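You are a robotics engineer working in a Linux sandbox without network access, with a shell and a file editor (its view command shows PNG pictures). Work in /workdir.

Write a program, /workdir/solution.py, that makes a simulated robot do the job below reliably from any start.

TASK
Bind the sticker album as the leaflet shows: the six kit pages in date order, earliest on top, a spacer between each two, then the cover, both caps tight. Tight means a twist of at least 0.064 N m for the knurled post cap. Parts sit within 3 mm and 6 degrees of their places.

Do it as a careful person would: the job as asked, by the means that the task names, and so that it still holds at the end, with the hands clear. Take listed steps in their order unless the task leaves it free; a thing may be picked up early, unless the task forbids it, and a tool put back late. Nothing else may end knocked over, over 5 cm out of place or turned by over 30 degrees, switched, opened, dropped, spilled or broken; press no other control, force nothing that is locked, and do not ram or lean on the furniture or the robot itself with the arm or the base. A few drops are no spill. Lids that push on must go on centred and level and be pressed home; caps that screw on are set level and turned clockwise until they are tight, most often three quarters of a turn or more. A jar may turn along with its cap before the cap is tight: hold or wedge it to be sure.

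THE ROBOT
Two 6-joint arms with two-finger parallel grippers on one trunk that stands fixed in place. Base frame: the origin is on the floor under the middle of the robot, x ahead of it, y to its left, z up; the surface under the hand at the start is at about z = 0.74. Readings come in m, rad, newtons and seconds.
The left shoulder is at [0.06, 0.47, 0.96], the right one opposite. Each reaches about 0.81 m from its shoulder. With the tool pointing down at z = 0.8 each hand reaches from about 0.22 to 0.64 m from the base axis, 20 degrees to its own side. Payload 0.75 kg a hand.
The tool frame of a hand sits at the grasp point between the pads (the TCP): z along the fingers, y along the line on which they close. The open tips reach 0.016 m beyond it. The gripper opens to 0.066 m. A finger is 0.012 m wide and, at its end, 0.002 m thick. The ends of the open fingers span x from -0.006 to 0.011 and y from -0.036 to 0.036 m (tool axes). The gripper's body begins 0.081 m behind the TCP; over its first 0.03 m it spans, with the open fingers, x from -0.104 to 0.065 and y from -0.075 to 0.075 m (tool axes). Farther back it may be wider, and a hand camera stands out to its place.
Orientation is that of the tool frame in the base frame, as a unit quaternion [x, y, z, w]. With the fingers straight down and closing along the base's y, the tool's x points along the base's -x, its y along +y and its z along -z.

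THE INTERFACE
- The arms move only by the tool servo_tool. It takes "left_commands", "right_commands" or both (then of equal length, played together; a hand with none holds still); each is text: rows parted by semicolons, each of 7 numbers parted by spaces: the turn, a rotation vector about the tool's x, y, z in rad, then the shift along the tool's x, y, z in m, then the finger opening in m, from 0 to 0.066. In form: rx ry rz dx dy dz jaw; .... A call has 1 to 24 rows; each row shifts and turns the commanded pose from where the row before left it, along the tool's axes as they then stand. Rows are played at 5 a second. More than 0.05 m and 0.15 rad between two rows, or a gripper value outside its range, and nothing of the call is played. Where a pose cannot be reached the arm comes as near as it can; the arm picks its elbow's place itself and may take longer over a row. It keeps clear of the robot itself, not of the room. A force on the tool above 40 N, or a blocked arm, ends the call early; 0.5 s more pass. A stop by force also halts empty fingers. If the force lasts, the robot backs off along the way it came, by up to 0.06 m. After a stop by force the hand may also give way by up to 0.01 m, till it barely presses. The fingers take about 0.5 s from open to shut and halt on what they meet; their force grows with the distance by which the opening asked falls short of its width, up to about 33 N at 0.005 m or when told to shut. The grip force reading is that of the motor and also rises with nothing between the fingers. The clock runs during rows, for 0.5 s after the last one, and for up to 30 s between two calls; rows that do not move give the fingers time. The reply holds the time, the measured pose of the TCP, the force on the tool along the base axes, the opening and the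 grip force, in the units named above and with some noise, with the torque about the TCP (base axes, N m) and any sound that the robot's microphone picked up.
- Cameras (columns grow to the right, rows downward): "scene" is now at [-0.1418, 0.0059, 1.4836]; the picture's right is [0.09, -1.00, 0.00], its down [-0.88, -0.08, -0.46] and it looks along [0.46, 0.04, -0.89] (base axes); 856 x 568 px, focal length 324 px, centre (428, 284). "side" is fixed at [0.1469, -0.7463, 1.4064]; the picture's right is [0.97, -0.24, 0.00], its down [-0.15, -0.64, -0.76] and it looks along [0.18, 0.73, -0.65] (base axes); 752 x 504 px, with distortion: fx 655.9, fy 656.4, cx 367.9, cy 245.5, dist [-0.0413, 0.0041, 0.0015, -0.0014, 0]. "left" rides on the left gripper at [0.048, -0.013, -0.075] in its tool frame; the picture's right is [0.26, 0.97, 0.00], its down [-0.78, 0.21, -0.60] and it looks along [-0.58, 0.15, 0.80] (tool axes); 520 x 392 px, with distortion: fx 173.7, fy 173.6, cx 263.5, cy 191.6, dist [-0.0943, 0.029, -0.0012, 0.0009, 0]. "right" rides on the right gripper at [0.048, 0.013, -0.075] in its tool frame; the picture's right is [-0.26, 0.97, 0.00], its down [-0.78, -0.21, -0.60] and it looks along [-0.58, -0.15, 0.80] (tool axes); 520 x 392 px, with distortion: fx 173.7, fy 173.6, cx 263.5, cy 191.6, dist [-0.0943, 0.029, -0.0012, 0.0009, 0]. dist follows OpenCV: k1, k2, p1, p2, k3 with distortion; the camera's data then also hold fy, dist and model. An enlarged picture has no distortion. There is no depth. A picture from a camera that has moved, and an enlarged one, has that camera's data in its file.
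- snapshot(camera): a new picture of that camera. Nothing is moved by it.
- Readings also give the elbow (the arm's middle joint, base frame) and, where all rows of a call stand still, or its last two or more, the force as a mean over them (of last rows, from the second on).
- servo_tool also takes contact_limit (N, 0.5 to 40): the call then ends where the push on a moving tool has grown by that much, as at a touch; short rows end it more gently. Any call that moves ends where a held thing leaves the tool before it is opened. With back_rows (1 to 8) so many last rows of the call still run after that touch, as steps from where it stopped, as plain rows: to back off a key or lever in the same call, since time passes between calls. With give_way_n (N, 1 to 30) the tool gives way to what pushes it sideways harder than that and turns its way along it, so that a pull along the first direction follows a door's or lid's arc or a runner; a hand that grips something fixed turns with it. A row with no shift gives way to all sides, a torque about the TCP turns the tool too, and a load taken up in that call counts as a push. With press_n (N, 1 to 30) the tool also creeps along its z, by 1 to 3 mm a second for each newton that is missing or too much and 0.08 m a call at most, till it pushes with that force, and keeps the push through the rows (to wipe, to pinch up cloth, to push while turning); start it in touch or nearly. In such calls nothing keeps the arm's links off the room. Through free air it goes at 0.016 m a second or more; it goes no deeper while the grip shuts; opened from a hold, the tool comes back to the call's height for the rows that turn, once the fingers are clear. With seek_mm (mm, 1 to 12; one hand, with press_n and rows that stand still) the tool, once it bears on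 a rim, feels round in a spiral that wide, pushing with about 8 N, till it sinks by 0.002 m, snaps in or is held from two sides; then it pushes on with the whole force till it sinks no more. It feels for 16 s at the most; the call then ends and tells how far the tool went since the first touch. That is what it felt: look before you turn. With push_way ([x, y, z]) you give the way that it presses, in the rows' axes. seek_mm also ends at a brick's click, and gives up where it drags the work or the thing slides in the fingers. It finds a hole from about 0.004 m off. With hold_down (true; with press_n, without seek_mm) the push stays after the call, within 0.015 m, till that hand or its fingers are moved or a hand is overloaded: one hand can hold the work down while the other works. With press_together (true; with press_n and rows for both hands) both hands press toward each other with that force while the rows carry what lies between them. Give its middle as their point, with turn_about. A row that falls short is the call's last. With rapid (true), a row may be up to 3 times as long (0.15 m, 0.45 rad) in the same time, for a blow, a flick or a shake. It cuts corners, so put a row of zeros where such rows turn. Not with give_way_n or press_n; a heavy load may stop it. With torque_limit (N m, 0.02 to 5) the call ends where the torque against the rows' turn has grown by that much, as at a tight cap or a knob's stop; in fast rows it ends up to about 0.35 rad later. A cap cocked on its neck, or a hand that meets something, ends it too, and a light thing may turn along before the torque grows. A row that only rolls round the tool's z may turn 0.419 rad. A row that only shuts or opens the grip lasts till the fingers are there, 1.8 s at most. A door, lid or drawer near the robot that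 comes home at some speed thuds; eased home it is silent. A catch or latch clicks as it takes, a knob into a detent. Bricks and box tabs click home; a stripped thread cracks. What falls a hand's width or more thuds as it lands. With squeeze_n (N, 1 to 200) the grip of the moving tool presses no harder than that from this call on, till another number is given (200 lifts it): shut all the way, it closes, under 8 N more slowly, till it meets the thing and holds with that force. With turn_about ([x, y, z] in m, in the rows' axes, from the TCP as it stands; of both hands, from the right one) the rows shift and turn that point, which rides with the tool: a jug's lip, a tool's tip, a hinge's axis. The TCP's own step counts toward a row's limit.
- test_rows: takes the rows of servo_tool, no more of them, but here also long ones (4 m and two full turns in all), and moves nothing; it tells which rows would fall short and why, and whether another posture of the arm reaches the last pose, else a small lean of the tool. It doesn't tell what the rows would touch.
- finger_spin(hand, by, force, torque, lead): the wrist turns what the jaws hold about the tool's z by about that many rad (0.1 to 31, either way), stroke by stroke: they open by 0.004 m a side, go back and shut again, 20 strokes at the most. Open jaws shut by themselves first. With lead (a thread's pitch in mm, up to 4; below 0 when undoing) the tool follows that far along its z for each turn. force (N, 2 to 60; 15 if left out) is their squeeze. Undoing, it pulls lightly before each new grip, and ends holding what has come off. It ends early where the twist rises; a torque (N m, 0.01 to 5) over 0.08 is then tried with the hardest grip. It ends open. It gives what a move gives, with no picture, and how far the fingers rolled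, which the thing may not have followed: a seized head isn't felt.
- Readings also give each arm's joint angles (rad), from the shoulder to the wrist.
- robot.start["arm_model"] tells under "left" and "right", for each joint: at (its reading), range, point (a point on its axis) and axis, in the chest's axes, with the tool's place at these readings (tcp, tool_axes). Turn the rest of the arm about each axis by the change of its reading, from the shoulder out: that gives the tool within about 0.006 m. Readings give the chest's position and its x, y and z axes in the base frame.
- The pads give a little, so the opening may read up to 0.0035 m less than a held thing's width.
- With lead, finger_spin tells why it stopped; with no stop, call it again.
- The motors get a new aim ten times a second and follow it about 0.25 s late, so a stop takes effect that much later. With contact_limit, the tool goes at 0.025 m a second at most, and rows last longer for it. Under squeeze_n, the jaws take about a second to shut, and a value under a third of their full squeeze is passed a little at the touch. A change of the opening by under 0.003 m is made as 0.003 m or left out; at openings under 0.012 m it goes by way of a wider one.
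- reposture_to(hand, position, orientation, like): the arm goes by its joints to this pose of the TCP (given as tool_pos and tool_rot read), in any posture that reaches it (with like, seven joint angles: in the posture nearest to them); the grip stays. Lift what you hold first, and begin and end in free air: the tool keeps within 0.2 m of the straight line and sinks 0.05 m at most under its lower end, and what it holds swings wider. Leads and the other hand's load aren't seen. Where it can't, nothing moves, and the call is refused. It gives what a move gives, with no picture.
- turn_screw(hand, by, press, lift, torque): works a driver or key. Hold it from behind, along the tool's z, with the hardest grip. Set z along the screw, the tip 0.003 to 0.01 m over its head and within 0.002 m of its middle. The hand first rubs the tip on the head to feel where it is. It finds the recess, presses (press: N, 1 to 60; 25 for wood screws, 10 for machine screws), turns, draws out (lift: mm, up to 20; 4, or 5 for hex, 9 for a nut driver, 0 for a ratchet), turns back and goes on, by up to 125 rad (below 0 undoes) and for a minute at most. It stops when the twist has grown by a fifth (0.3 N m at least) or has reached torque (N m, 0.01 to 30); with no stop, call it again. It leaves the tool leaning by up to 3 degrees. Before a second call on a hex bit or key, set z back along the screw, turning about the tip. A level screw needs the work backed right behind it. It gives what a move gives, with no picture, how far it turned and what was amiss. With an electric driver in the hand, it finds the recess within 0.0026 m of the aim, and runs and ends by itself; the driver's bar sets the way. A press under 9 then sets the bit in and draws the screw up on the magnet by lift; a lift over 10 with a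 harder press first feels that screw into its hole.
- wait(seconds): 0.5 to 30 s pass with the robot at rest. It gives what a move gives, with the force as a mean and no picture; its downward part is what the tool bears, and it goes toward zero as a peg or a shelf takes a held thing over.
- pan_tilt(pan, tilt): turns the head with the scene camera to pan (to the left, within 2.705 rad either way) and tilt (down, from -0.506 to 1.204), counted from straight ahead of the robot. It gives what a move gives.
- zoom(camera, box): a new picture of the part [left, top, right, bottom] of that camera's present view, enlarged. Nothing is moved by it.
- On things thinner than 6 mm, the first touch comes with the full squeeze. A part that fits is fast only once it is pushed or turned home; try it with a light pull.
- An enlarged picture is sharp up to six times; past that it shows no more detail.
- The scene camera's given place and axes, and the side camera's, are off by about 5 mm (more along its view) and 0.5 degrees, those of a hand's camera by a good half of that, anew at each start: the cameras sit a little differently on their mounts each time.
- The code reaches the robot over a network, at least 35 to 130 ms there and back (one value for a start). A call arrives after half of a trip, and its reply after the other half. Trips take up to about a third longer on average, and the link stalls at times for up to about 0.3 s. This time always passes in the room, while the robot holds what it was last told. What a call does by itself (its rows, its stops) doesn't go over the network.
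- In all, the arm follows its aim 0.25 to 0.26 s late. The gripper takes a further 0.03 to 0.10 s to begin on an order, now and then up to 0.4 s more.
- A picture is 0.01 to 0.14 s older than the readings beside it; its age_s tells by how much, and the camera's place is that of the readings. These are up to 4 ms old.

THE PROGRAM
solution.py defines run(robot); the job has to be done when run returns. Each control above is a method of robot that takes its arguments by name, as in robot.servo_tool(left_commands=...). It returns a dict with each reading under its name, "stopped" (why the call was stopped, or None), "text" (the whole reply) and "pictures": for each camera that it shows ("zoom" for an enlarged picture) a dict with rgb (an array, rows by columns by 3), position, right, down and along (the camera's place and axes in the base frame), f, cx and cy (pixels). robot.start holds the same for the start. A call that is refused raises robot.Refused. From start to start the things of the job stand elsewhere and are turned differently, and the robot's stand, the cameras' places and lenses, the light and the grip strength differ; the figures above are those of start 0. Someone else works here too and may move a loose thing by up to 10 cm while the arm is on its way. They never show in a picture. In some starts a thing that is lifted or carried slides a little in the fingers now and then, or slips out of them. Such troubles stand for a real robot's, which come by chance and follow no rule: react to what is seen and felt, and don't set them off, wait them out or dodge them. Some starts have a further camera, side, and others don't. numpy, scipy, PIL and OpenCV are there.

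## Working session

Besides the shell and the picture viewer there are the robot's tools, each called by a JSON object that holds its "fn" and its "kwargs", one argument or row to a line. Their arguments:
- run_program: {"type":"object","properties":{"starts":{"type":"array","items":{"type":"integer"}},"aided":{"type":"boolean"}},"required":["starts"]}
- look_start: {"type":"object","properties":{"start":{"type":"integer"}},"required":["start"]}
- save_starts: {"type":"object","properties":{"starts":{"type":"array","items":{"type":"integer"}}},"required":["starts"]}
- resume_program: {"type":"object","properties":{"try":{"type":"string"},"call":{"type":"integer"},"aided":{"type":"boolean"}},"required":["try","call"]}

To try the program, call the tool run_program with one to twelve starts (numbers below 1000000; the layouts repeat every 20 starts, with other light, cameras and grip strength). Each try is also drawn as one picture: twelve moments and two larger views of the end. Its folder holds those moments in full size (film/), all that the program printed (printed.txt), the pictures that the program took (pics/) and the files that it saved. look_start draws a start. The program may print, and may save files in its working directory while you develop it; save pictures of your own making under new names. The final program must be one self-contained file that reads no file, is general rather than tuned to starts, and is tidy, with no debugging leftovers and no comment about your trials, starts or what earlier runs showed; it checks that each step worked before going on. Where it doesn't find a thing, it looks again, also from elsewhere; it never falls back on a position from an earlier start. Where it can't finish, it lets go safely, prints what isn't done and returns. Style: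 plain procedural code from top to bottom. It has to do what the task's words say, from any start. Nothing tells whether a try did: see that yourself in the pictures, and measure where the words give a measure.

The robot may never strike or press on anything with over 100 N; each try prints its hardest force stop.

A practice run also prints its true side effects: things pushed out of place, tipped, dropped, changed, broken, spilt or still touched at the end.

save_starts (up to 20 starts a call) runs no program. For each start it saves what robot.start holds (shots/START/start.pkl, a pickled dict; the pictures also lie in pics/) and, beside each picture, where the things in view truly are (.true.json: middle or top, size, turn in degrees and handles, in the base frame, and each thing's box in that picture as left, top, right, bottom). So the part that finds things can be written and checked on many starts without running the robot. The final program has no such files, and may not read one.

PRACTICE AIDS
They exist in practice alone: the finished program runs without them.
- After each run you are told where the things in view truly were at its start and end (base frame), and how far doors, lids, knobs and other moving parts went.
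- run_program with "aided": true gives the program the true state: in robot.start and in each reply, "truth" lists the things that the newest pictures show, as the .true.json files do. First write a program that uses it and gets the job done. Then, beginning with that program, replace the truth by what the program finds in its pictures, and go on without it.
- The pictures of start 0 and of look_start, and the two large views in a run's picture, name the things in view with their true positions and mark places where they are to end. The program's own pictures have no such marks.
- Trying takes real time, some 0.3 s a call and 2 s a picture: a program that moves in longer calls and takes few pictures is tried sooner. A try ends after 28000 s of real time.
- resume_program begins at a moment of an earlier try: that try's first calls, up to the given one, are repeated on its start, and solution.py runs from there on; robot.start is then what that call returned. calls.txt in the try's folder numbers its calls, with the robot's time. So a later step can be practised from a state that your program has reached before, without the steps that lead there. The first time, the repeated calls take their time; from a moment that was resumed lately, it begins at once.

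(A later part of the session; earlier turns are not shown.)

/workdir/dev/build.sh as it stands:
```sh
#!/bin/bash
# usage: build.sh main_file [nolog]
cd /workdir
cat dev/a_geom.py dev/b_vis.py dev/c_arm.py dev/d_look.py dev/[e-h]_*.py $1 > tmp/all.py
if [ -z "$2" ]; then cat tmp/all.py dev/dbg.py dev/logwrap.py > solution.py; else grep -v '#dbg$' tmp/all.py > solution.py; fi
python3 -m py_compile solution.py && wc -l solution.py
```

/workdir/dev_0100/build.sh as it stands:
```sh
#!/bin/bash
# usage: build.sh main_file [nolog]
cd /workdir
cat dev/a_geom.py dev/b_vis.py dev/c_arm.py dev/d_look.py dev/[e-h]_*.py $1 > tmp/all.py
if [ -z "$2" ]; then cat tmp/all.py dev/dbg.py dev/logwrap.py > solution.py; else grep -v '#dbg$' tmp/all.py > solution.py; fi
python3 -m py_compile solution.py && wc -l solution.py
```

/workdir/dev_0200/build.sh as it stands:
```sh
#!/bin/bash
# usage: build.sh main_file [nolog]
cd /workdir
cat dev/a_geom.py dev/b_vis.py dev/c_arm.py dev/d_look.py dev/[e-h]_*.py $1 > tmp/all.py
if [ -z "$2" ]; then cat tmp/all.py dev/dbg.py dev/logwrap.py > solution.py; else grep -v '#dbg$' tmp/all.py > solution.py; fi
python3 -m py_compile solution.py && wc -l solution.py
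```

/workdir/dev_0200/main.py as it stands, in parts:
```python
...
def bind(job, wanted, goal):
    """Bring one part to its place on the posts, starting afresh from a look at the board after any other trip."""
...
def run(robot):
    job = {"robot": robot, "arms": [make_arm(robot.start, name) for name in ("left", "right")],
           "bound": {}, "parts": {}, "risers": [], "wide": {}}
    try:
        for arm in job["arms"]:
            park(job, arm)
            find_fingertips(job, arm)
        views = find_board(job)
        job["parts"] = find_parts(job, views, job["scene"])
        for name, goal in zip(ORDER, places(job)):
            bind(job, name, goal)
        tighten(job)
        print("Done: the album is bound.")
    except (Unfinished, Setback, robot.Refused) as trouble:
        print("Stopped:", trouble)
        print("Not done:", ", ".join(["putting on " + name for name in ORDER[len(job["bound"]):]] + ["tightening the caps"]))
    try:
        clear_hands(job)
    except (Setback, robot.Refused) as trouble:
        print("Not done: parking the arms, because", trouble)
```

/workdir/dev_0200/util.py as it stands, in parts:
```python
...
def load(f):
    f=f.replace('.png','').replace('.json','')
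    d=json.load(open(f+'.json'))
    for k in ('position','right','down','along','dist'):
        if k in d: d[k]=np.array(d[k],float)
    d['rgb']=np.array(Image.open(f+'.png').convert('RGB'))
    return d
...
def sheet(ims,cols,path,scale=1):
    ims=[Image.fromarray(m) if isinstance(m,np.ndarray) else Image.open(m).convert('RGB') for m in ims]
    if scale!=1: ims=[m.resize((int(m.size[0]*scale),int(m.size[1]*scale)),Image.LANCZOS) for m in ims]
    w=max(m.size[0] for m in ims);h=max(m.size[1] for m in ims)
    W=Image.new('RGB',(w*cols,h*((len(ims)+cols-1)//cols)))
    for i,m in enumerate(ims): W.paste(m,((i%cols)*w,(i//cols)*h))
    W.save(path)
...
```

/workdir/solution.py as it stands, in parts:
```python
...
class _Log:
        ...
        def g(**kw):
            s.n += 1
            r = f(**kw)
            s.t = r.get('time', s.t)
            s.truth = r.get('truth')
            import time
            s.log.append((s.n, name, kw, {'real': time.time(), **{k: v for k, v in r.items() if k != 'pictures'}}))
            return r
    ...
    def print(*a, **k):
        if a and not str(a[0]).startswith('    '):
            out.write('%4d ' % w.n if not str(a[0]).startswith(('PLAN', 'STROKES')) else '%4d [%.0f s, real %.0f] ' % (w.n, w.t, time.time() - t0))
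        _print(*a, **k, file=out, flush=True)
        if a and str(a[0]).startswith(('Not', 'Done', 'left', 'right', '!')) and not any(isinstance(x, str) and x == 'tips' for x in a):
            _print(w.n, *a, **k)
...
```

View /workdir/runs/038_start58/film.png

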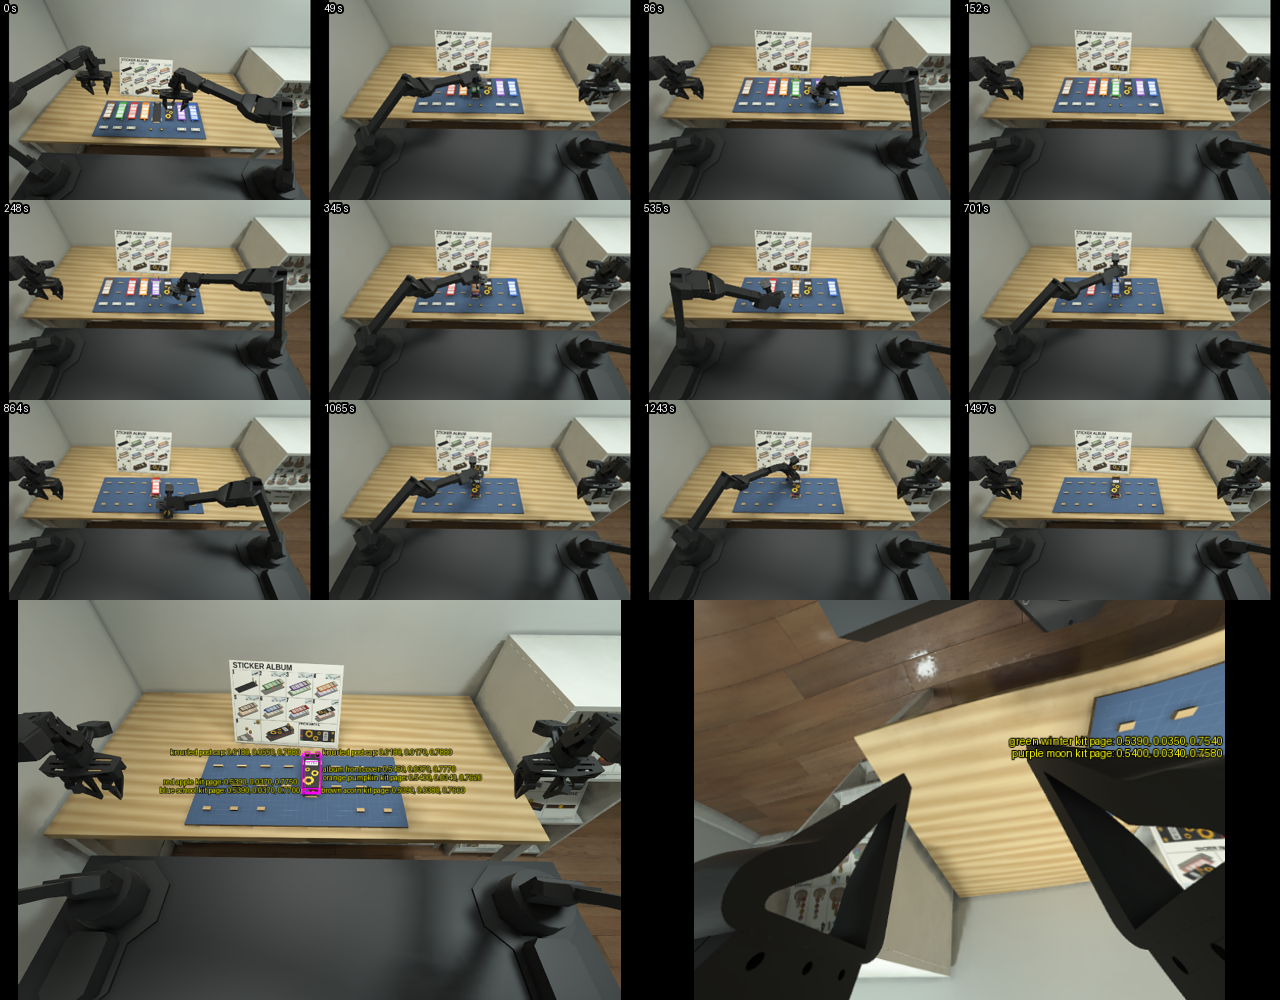

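```bash
cd /workdir; python - <<'E'
def sub(f,a,b):
    s=open(f).read(); assert s.count(a)==1,(f,a,s.count(a)); open(f,'w').write(s.replace(a,b))
sub('dev/main.py','''            bind(job, name, goal)
        tighten''','''            bind(job, name, goal)
            print("On the posts:", name)
        tighten''')
E
dev/build.sh dev/main.py nolog; python -m pyflakes solution.py 2>&1 | head; python - <<'E'
import ast,builtins,re
src=open('/workdir/solution.py').read(); t=ast.parse(src)
top=set()
for n in t.body:
    if isinstance(n,(ast.FunctionDef,ast.ClassDef)): top.add(n.name)
    elif isinstance(n,(ast.Import,ast.ImportFrom)): top|={(a.asname or a.name) for a in n.names}
    else: top|={x.id for x in ast.walk(n) if isinstance(x,ast.Name) and isinstance(x.ctx,ast.Store)}
loads=[x.id for x in ast.walk(t) if isinstance(x,ast.Name) and isinstance(x.ctx,ast.Load)]
print('unused top',[n for n in top if n not in loads])
for f in t.body:
    if isinstance(f,ast.FunctionDef):
        st={x.id for x in ast.walk(f) if isinstance(x,ast.Name) and isinstance(x.ctx,ast.Store)}
        ar={a.arg for g in ast.walk(f) if isinstance(g,ast.arguments) for a in g.args+[g.vararg,g.kwarg] if a}
        ex={h.name for h in ast.walk(f) if isinstance(h,ast.ExceptHandler)}|{g.name for g in ast.walk(f) if isinstance(g,ast.FunctionDef)}
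        ld={x.id for x in ast.walk(f) if isinstance(x,ast.Name) and isinstance(x.ctx,ast.Load)}
        un=ld-st-ar-ex-top-set(dir(builtins)); uu=(st|ar)-ld-{'_'}
        if un or uu: print(f.name,'undefined',un,'unused',uu)
print([l.strip() for l in src.split('\n') if 'print(' in l]); print(re.findall(r'dbg|truth|open\(|pickle',src))
E
cp solution.py final_v1.py
```

```text
1603 solution.py
python3.13: No module named pyflakes
unused top ['run']
move undefined {'step'} unused set()
['print(arm["name"], "arm stopped:", reply["stopped"])', 'print("A cap is tight: the twist has grown by %.3f N m." % grown.mean())', 'print("Trying again:", trouble)', 'print("Trying again:", trouble)', 'print("On the posts:", name)', 'print("Done: the album is bound.")', 'print("Stopped:", trouble)', 'print("Not done:", ", ".join(["putting on " + name for name in ORDER[len(job["bound"]):]] + ["tightening the caps"]))', 'print("Not done: parking the arms, because", trouble)']
['open(', 'open(', 'open(', 'open(']
```

{"fn": "run_program", "kwargs": {
  "starts": [2004,2002]
}}

```text
start 2004: the program ran to its end; ended at 377 s after 287 calls; force stops 0; side effects: none; picture: runs/039_start2004/film.png
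truly, at the start (base frame, m): green winter kit page middle [0.441, 0.2, 0.759], turned -90.0 degrees; spacer strip middle [0.29, 0.28, 0.758], turned -90.0 degrees; purple moon kit page middle [0.441, -0.24, 0.759], turned -90.0 degrees; spacer strip middle [0.29, 0.19, 0.758], turned -90.0 degrees; orange pumpkin kit page middle [0.441, 0.024, 0.759], turned -90.0 degrees; spacer strip middle [0.29, 0.1, 0.758], turned -90.0 degrees; brown acorn kit page middle [0.441, 0.288, 0.759], turned -90.0 degrees; spacer strip middle [0.29, -0.23, 0.758], turned -90.0 degrees; blue school kit page middle [0.441, -0.328, 0.759], turned -90.0 degrees; spacer strip middle [0.29, -0.32, 0.758], turned -90.0 degrees; red apple kit page middle [0.441, 0.112, 0.759], turned -90.0 degrees; album front cover middle [0.447, -0.152, 0.757], turned -90.0 degrees; knurled post cap middle [0.285, -0.029, 0.756], turned 90.0 degrees; knurled post cap middle [0.285, -0.099, 0.756], turned 90.0 degrees; album board middle [0.39, -0.02, 0.748], turned -90.0 degrees; album back cover middle [0.44, -0.064, 0.769], turned -90.0 degrees
truly, at the end (base frame, m): green winter kit page middle [0.428, -0.087, 0.78], turned 86.0 degrees; spacer strip middle [0.29, 0.28, 0.758], turned -90.0 degrees; purple moon kit page middle [0.441, -0.24, 0.759], turned -90.0 degrees; spacer strip middle [0.29, 0.19, 0.758], turned -90.0 degrees; orange pumpkin kit page middle [0.441, 0.024, 0.759], turned -90.0 degrees; spacer strip middle [0.29, 0.1, 0.758], turned -90.0 degrees; brown acorn kit page middle [0.441, 0.288, 0.759], turned -90.0 degrees; spacer strip middle [0.29, -0.23, 0.758], turned -90.0 degrees; blue school kit page middle [0.441, -0.328, 0.759], turned -90.0 degrees; spacer strip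 middle [0.29, -0.32, 0.758], turned -90.0 degrees; red apple kit page middle [0.441, 0.112, 0.759], turned -90.0 degrees; album front cover middle [0.447, -0.152, 0.757], turned -90.0 degrees; knurled post cap middle [0.285, -0.029, 0.756], turned 90.0 degrees; knurled post cap middle [0.285, -0.099, 0.756], turned 90.0 degrees
Trying again: the left arm does not reach there
right arm stopped: stopped in row 3 (right hand): the held thing left the tool; the commanded pose is now the measured one
Stopped: the green is not at its place on the posts and does not lie about either
Not done: putting on green, putting on spacer, putting on purple, putting on spacer, putting on orange, putting on spacer, putting on brown, putting on spacer, putting on blue, putting on spacer, putting on red, putting on cover, putting on cap, putting on cap, tightening the caps

start 2002: the program ran to its end; ended at 1248 s after 1024 calls; force stops 0; side effects: none; picture: runs/039_start2002/film.png
truly, at the start (base frame, m): green winter kit page middle [0.491, 0.3, 0.759], turned -90.0 degrees; spacer strip middle [0.34, 0.38, 0.758], turned -90.0 degrees; purple moon kit page middle [0.491, -0.14, 0.759], turned -90.0 degrees; spacer strip middle [0.34, 0.29, 0.758], turned -90.0 degrees; orange pumpkin kit page middle [0.491, 0.124, 0.759], turned -90.0 degrees; spacer strip middle [0.34, 0.2, 0.758], turned -90.0 degrees; brown acorn kit page middle [0.491, 0.388, 0.759], turned -90.0 degrees; spacer strip middle [0.34, -0.13, 0.758], turned -90.0 degrees; blue school kit page middle [0.491, -0.228, 0.759], turned -90.0 degrees; spacer strip middle [0.34, -0.22, 0.758], turned -90.0 degrees; red apple kit page middle [0.491, 0.212, 0.759], turned -90.0 degrees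; album front cover middle [0.497, -0.052, 0.757], turned -90.0 degrees; knurled post cap middle [0.335, 0.071, 0.756], turned 90.0 degrees; knurled post cap middle [0.335, 0.015, 0.756], turned -111.0 degrees; album board middle [0.44, 0.08, 0.748], turned -90.0 degrees; album back cover middle [0.49, 0.036, 0.769], turned -90.0 degrees
truly, at the end (base frame, m): green winter kit page middle [0.482, 0.045, 0.754], turned -89.0 degrees; spacer strip middle [0.56, 0.047, 0.763], turned -89.0 degrees; purple moon kit page middle [0.482, 0.045, 0.758], turned -89.0 degrees; spacer strip middle [0.56, 0.047, 0.759], turned -89.0 degrees; orange pumpkin kit page middle [0.482, 0.046, 0.762], turned -89.0 degrees; spacer strip middle [0.56, 0.046, 0.754], turned -89.0 degrees; brown acorn kit page middle [0.482, 0.045, 0.766], turned -89.0 degrees; spacer strip middle [0.56, 0.046, 0.767], turned -89.0 degrees; blue school kit page middle [0.482, 0.046, 0.77], turned -89.0 degrees; spacer strip middle [0.56, 0.047, 0.771], turned -89.0 degrees; red apple kit page middle [0.483, 0.044, 0.775], turned -88.0 degrees; album front cover middle [0.489, 0.044, 0.777], turned -88.0 degrees; knurled post cap middle [0.561, 0.027, 0.788], turned 46.0 degrees; knurled post cap middle [0.56, 0.065, 0.788], turned -65.0 degrees
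On the posts: green
On the posts: spacer
On the posts: purple
On the posts: spacer
On the posts: orange
On the posts: spacer
On the posts: brown
On the posts: spacer
On the posts: blue
On the posts: spacer
On the posts: red
On the posts: cover
On the posts: cap
On the posts: cap
A cap is tight: the twist has grown by 0.073 N m.
A cap is tight: the twist has grown by 0.180 N m.
Done: the album is bound.
```

```bash
cd /workdir; awk '{printf "%s:%s:%s ", $1,$2,substr($4,1,5)}' runs/039_start2004/calls.txt | cut -c1-2600; echo; ls runs/039_start2004/pics | grep png | tr '\n' ' ' | cut -c1-1500
```

```text
1:2.6:servo 2:3.4:repos 3:4.5:wait 4:4.5:snaps 5:5.7:servo 6:5.7:zoom 7:8.8:servo 8:9.6:repos 9:10.6:wait 10:10.6:snaps 11:11.8:servo 12:11.8:zoom 13:13.2:pan_t 14:13.2:snaps 15:13.3:zoom 16:13.4:zoom 17:23.5:servo 18:26.5:servo 19:26.6:snaps 20:28.9:servo 21:29.7:repos 22:30.7:wait 23:30.8:snaps 24:32.6:servo 25:33.5:repos 26:34.5:wait 27:34.6:snaps 28:36.7:servo 29:38.2:servo 30:39.4:servo 31:39.4:snaps 32:42.9:servo 33:43.0:snaps 34:45.0:servo 35:45.8:repos 36:46.8:wait 37:46.9:snaps 38:48.6:servo 39:49.4:repos 40:50.5:wait 41:51.6:servo 42:52.5:repos 43:53.5:wait 44:53.5:snaps 45:55.2:servo 46:56.1:repos 47:57.1:wait 48:58.4:servo 49:59.2:repos 50:60.2:wait 51:60.3:snaps 52:62.0:servo 53:62.8:repos 54:63.9:wait 55:65.0:servo 56:65.8:repos 57:66.9:wait 58:68.0:servo 59:68.9:repos 60:69.9:wait 61:71.1:servo 62:71.9:repos 63:72.9:wait 64:73.0:snaps 65:74.3:repos 66:75.4:wait 67:75.4:snaps 68:77.1:servo 69:78.3:servo 70:79.3:servo 71:80.1:servo 72:84.1:servo 73:84.2:zoom 74:84.2:zoom 75:97.3:servo 76:97.3:snaps 77:100.2:servo 78:101.0:repos 79:102.0:wait 80:102.1:snaps 81:104.2:servo 82:105.0:repos 83:106.0:wait 84:106.1:snaps 85:107.2:servo 86:107.2:snaps 87:109.1:servo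 88:109.9:repos 89:110.9:wait 90:111.0:snaps 91:112.1:servo 92:112.1:snaps 93:113.8:servo 94:114.7:repos 95:115.7:wait 96:115.8:snaps 97:117.8:servo 98:119.3:servo 99:120.5:servo 100:120.5:snaps 101:122.5:servo 102:122.6:snaps 103:124.4:servo 104:125.2:repos 105:126.2:wait 106:126.3:snaps 107:128.0:servo 108:128.8:repos 109:129.9:wait 110:131.0:servo 111:131.9:repos 112:132.9:wait 113:134.1:servo 114:134.9:repos 115:135.9:wait 116:136.0:snaps 117:137.6:servo 118:138.4:repos 119:139.5:wait 120:139.5:snaps 121:140.8:repos 122:141.9:wait 123:141.9:snaps 124:143.6:servo 125:144.4:repos 126:145.5:wait 127:146.6:servo 128:147.5:repos 129:148.5:wait 130:148.5:snaps 131:149.8:repos 132:150.9:wait 133:150.9:snaps 134:152.9:servo 135:153.8:repos 136:154.8:wait 137:156.0:servo 138:156.8:repos 139:157.8:wait 140:157.9:snaps 141:159.6:servo 142:160.4:repos 143:161.4:wait 144:162.6:servo 145:163.4:repos 146:164.4:wait 147:164.5:snaps 148:166.1:repos 149:167.1:wait 150:167.1:snaps 151:169.1:servo 152:169.9:repos 153:170.9:wait 154:172.1:servo 155:172.9:repos 156:174.0:wait 157:175.1:servo 158:175.9:repos 159:177.0:wait 160:178.1:servo 161:178.9:repos 162:180.0:wait 163:181.1:servo 164:182.0:repos 165:183.0:wait 166:183.0:snaps 167:184.7:repos 168:185.7:wait 169:185.7:snaps 170:188.6:servo 171:189.8:servo 172:193.3:servo 173:193.4:zoom 174:193.5:zoom 175:193.5:zoom 176:205.1:servo 177:205.1:snaps 178:206

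000_left.png 000_right.png 000_scene.png 000_side.png 004_left.png 007_zoom.png 011_right.png 014_zoom.png 016_scene.png 017_zoom.png 018_zoom.png 022_left.png 027_left.png 032_left.png 036_left.png 039_left.png 043_left.png 051_left.png 059_left.png 075_left.png 078_left.png 086_zoom.png 087_zoom.png 090_right.png 094_right.png 099_right.png 101_right.png 106_right.png 108_right.png 113_right.png 117_right.png 120_right.png 124_right.png 135_right.png 140_right.png 143_right.png 151_right.png 154_right.png 162_right.png 170_right.png 173_right.png 191_right.png 194_right.png 199_zoom.png 200_zoom.png 201_zoom.png 204_right.png 206_right.png 208_right.png 212_right.png 216_right.png 225_zoom.png 226_zoom.png 227_zoom.png 230_right.png 234_right.png 238_right.png 247_zoom.png 248_zoom.png 249_zoom.png 252_left.png 253_zoom.png 254_zoom.png 258_right.png 259_zoom.png 260_zoom.png 264_right.png 268_right.png 272_right.png 281_zoom.png 282_zoom.png 283_zoom.png 285_right.png 289_right.png 294_right.png 302_zoom.png 303_zoom.png 304_zoom.png 307_right.png 311_right.png 315_right.png 
```

View /workdir/runs/039_start2004/film.png

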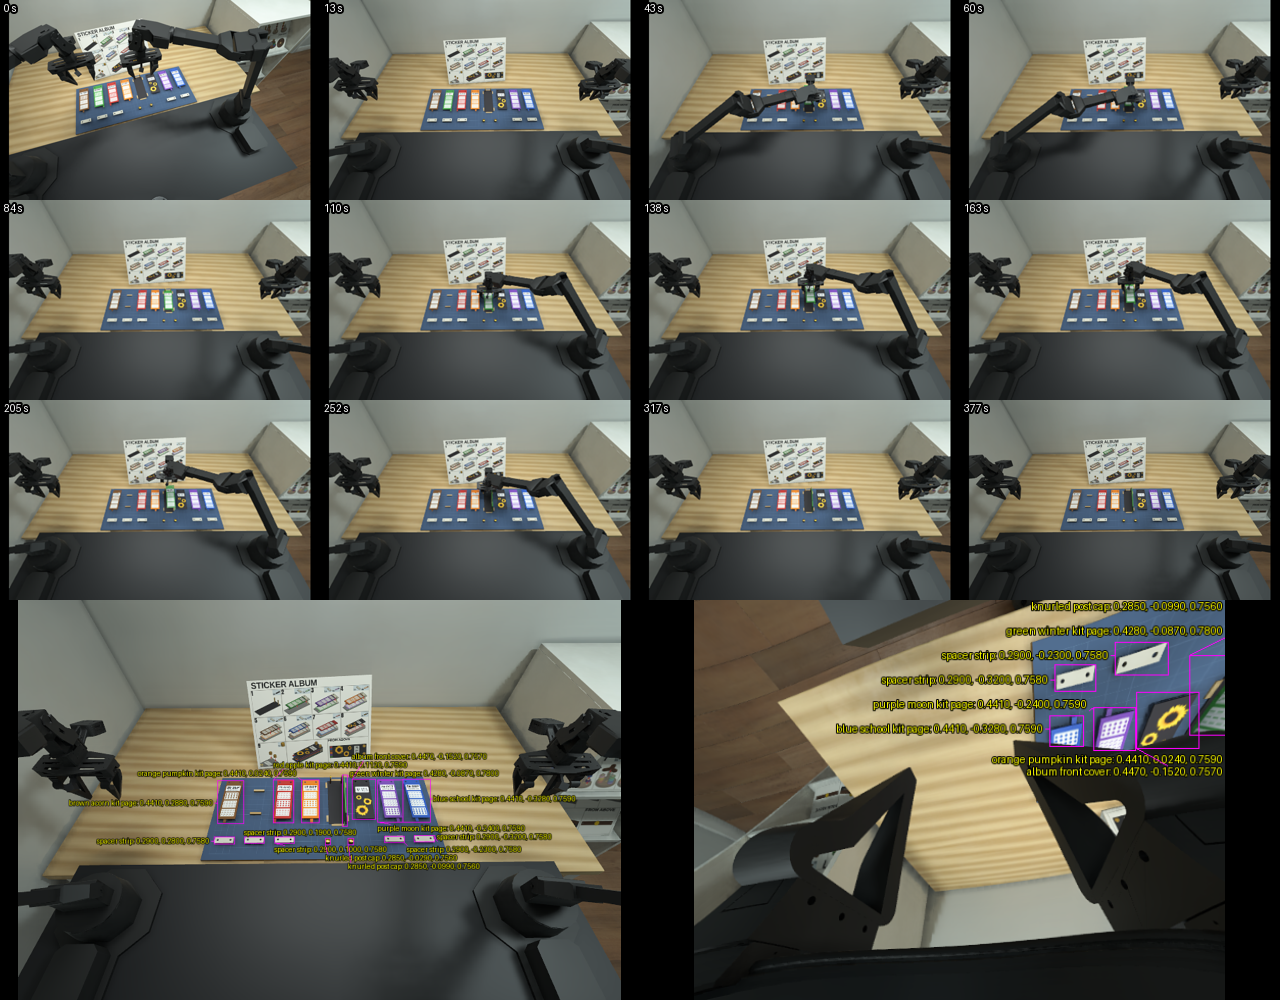

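```bash
cd /workdir
python - <<'E'
import sys; sys.path.insert(0,'dev'); import util
d='runs/039_start2004/pics/'
util.sheet([d+x+'.png' for x in '036_left 039_left 043_left 051_left 059_left 075_left 078_left 086_zoom 113_right 117_right 120_right 140_right'.split()],4,'tmp/a.png',0.95)
util.sheet([d+x+'.png' for x in '143_right 154_right 173_right 191_right 194_right 199_zoom 204_right 216_right 225_zoom'.split()],3,'tmp/b.png',0.9)
E
for n in 036 039 043 051 059 075 078; do python -c "
import json;j=json.load(open('runs/039_start2004/pics/${n}_left.json'));print('$n',j['position'],j['along'])"; done
```

```text
036 [0.3245, 0.1996, 0.8284] [0.877, 0.1371, -0.4604]
039 [0.3271, -0.0687, 0.8645] [0.8649, 0.1452, -0.4803]
043 [0.3269, -0.0681, 0.8488] [0.8633, 0.1572, -0.4795]
051 [0.327, -0.0693, 0.8478] [0.8684, 0.148, -0.4732]
059 [0.3289, -0.0689, 0.8517] [0.854, 0.1435, -0.5002]
075 [0.3296, -0.0691, 0.8533] [0.8483, 0.14, -0.5107]
078 [0.3286, -0.0687, 0.8449] [0.8467, 0.1428, -0.5126]
```

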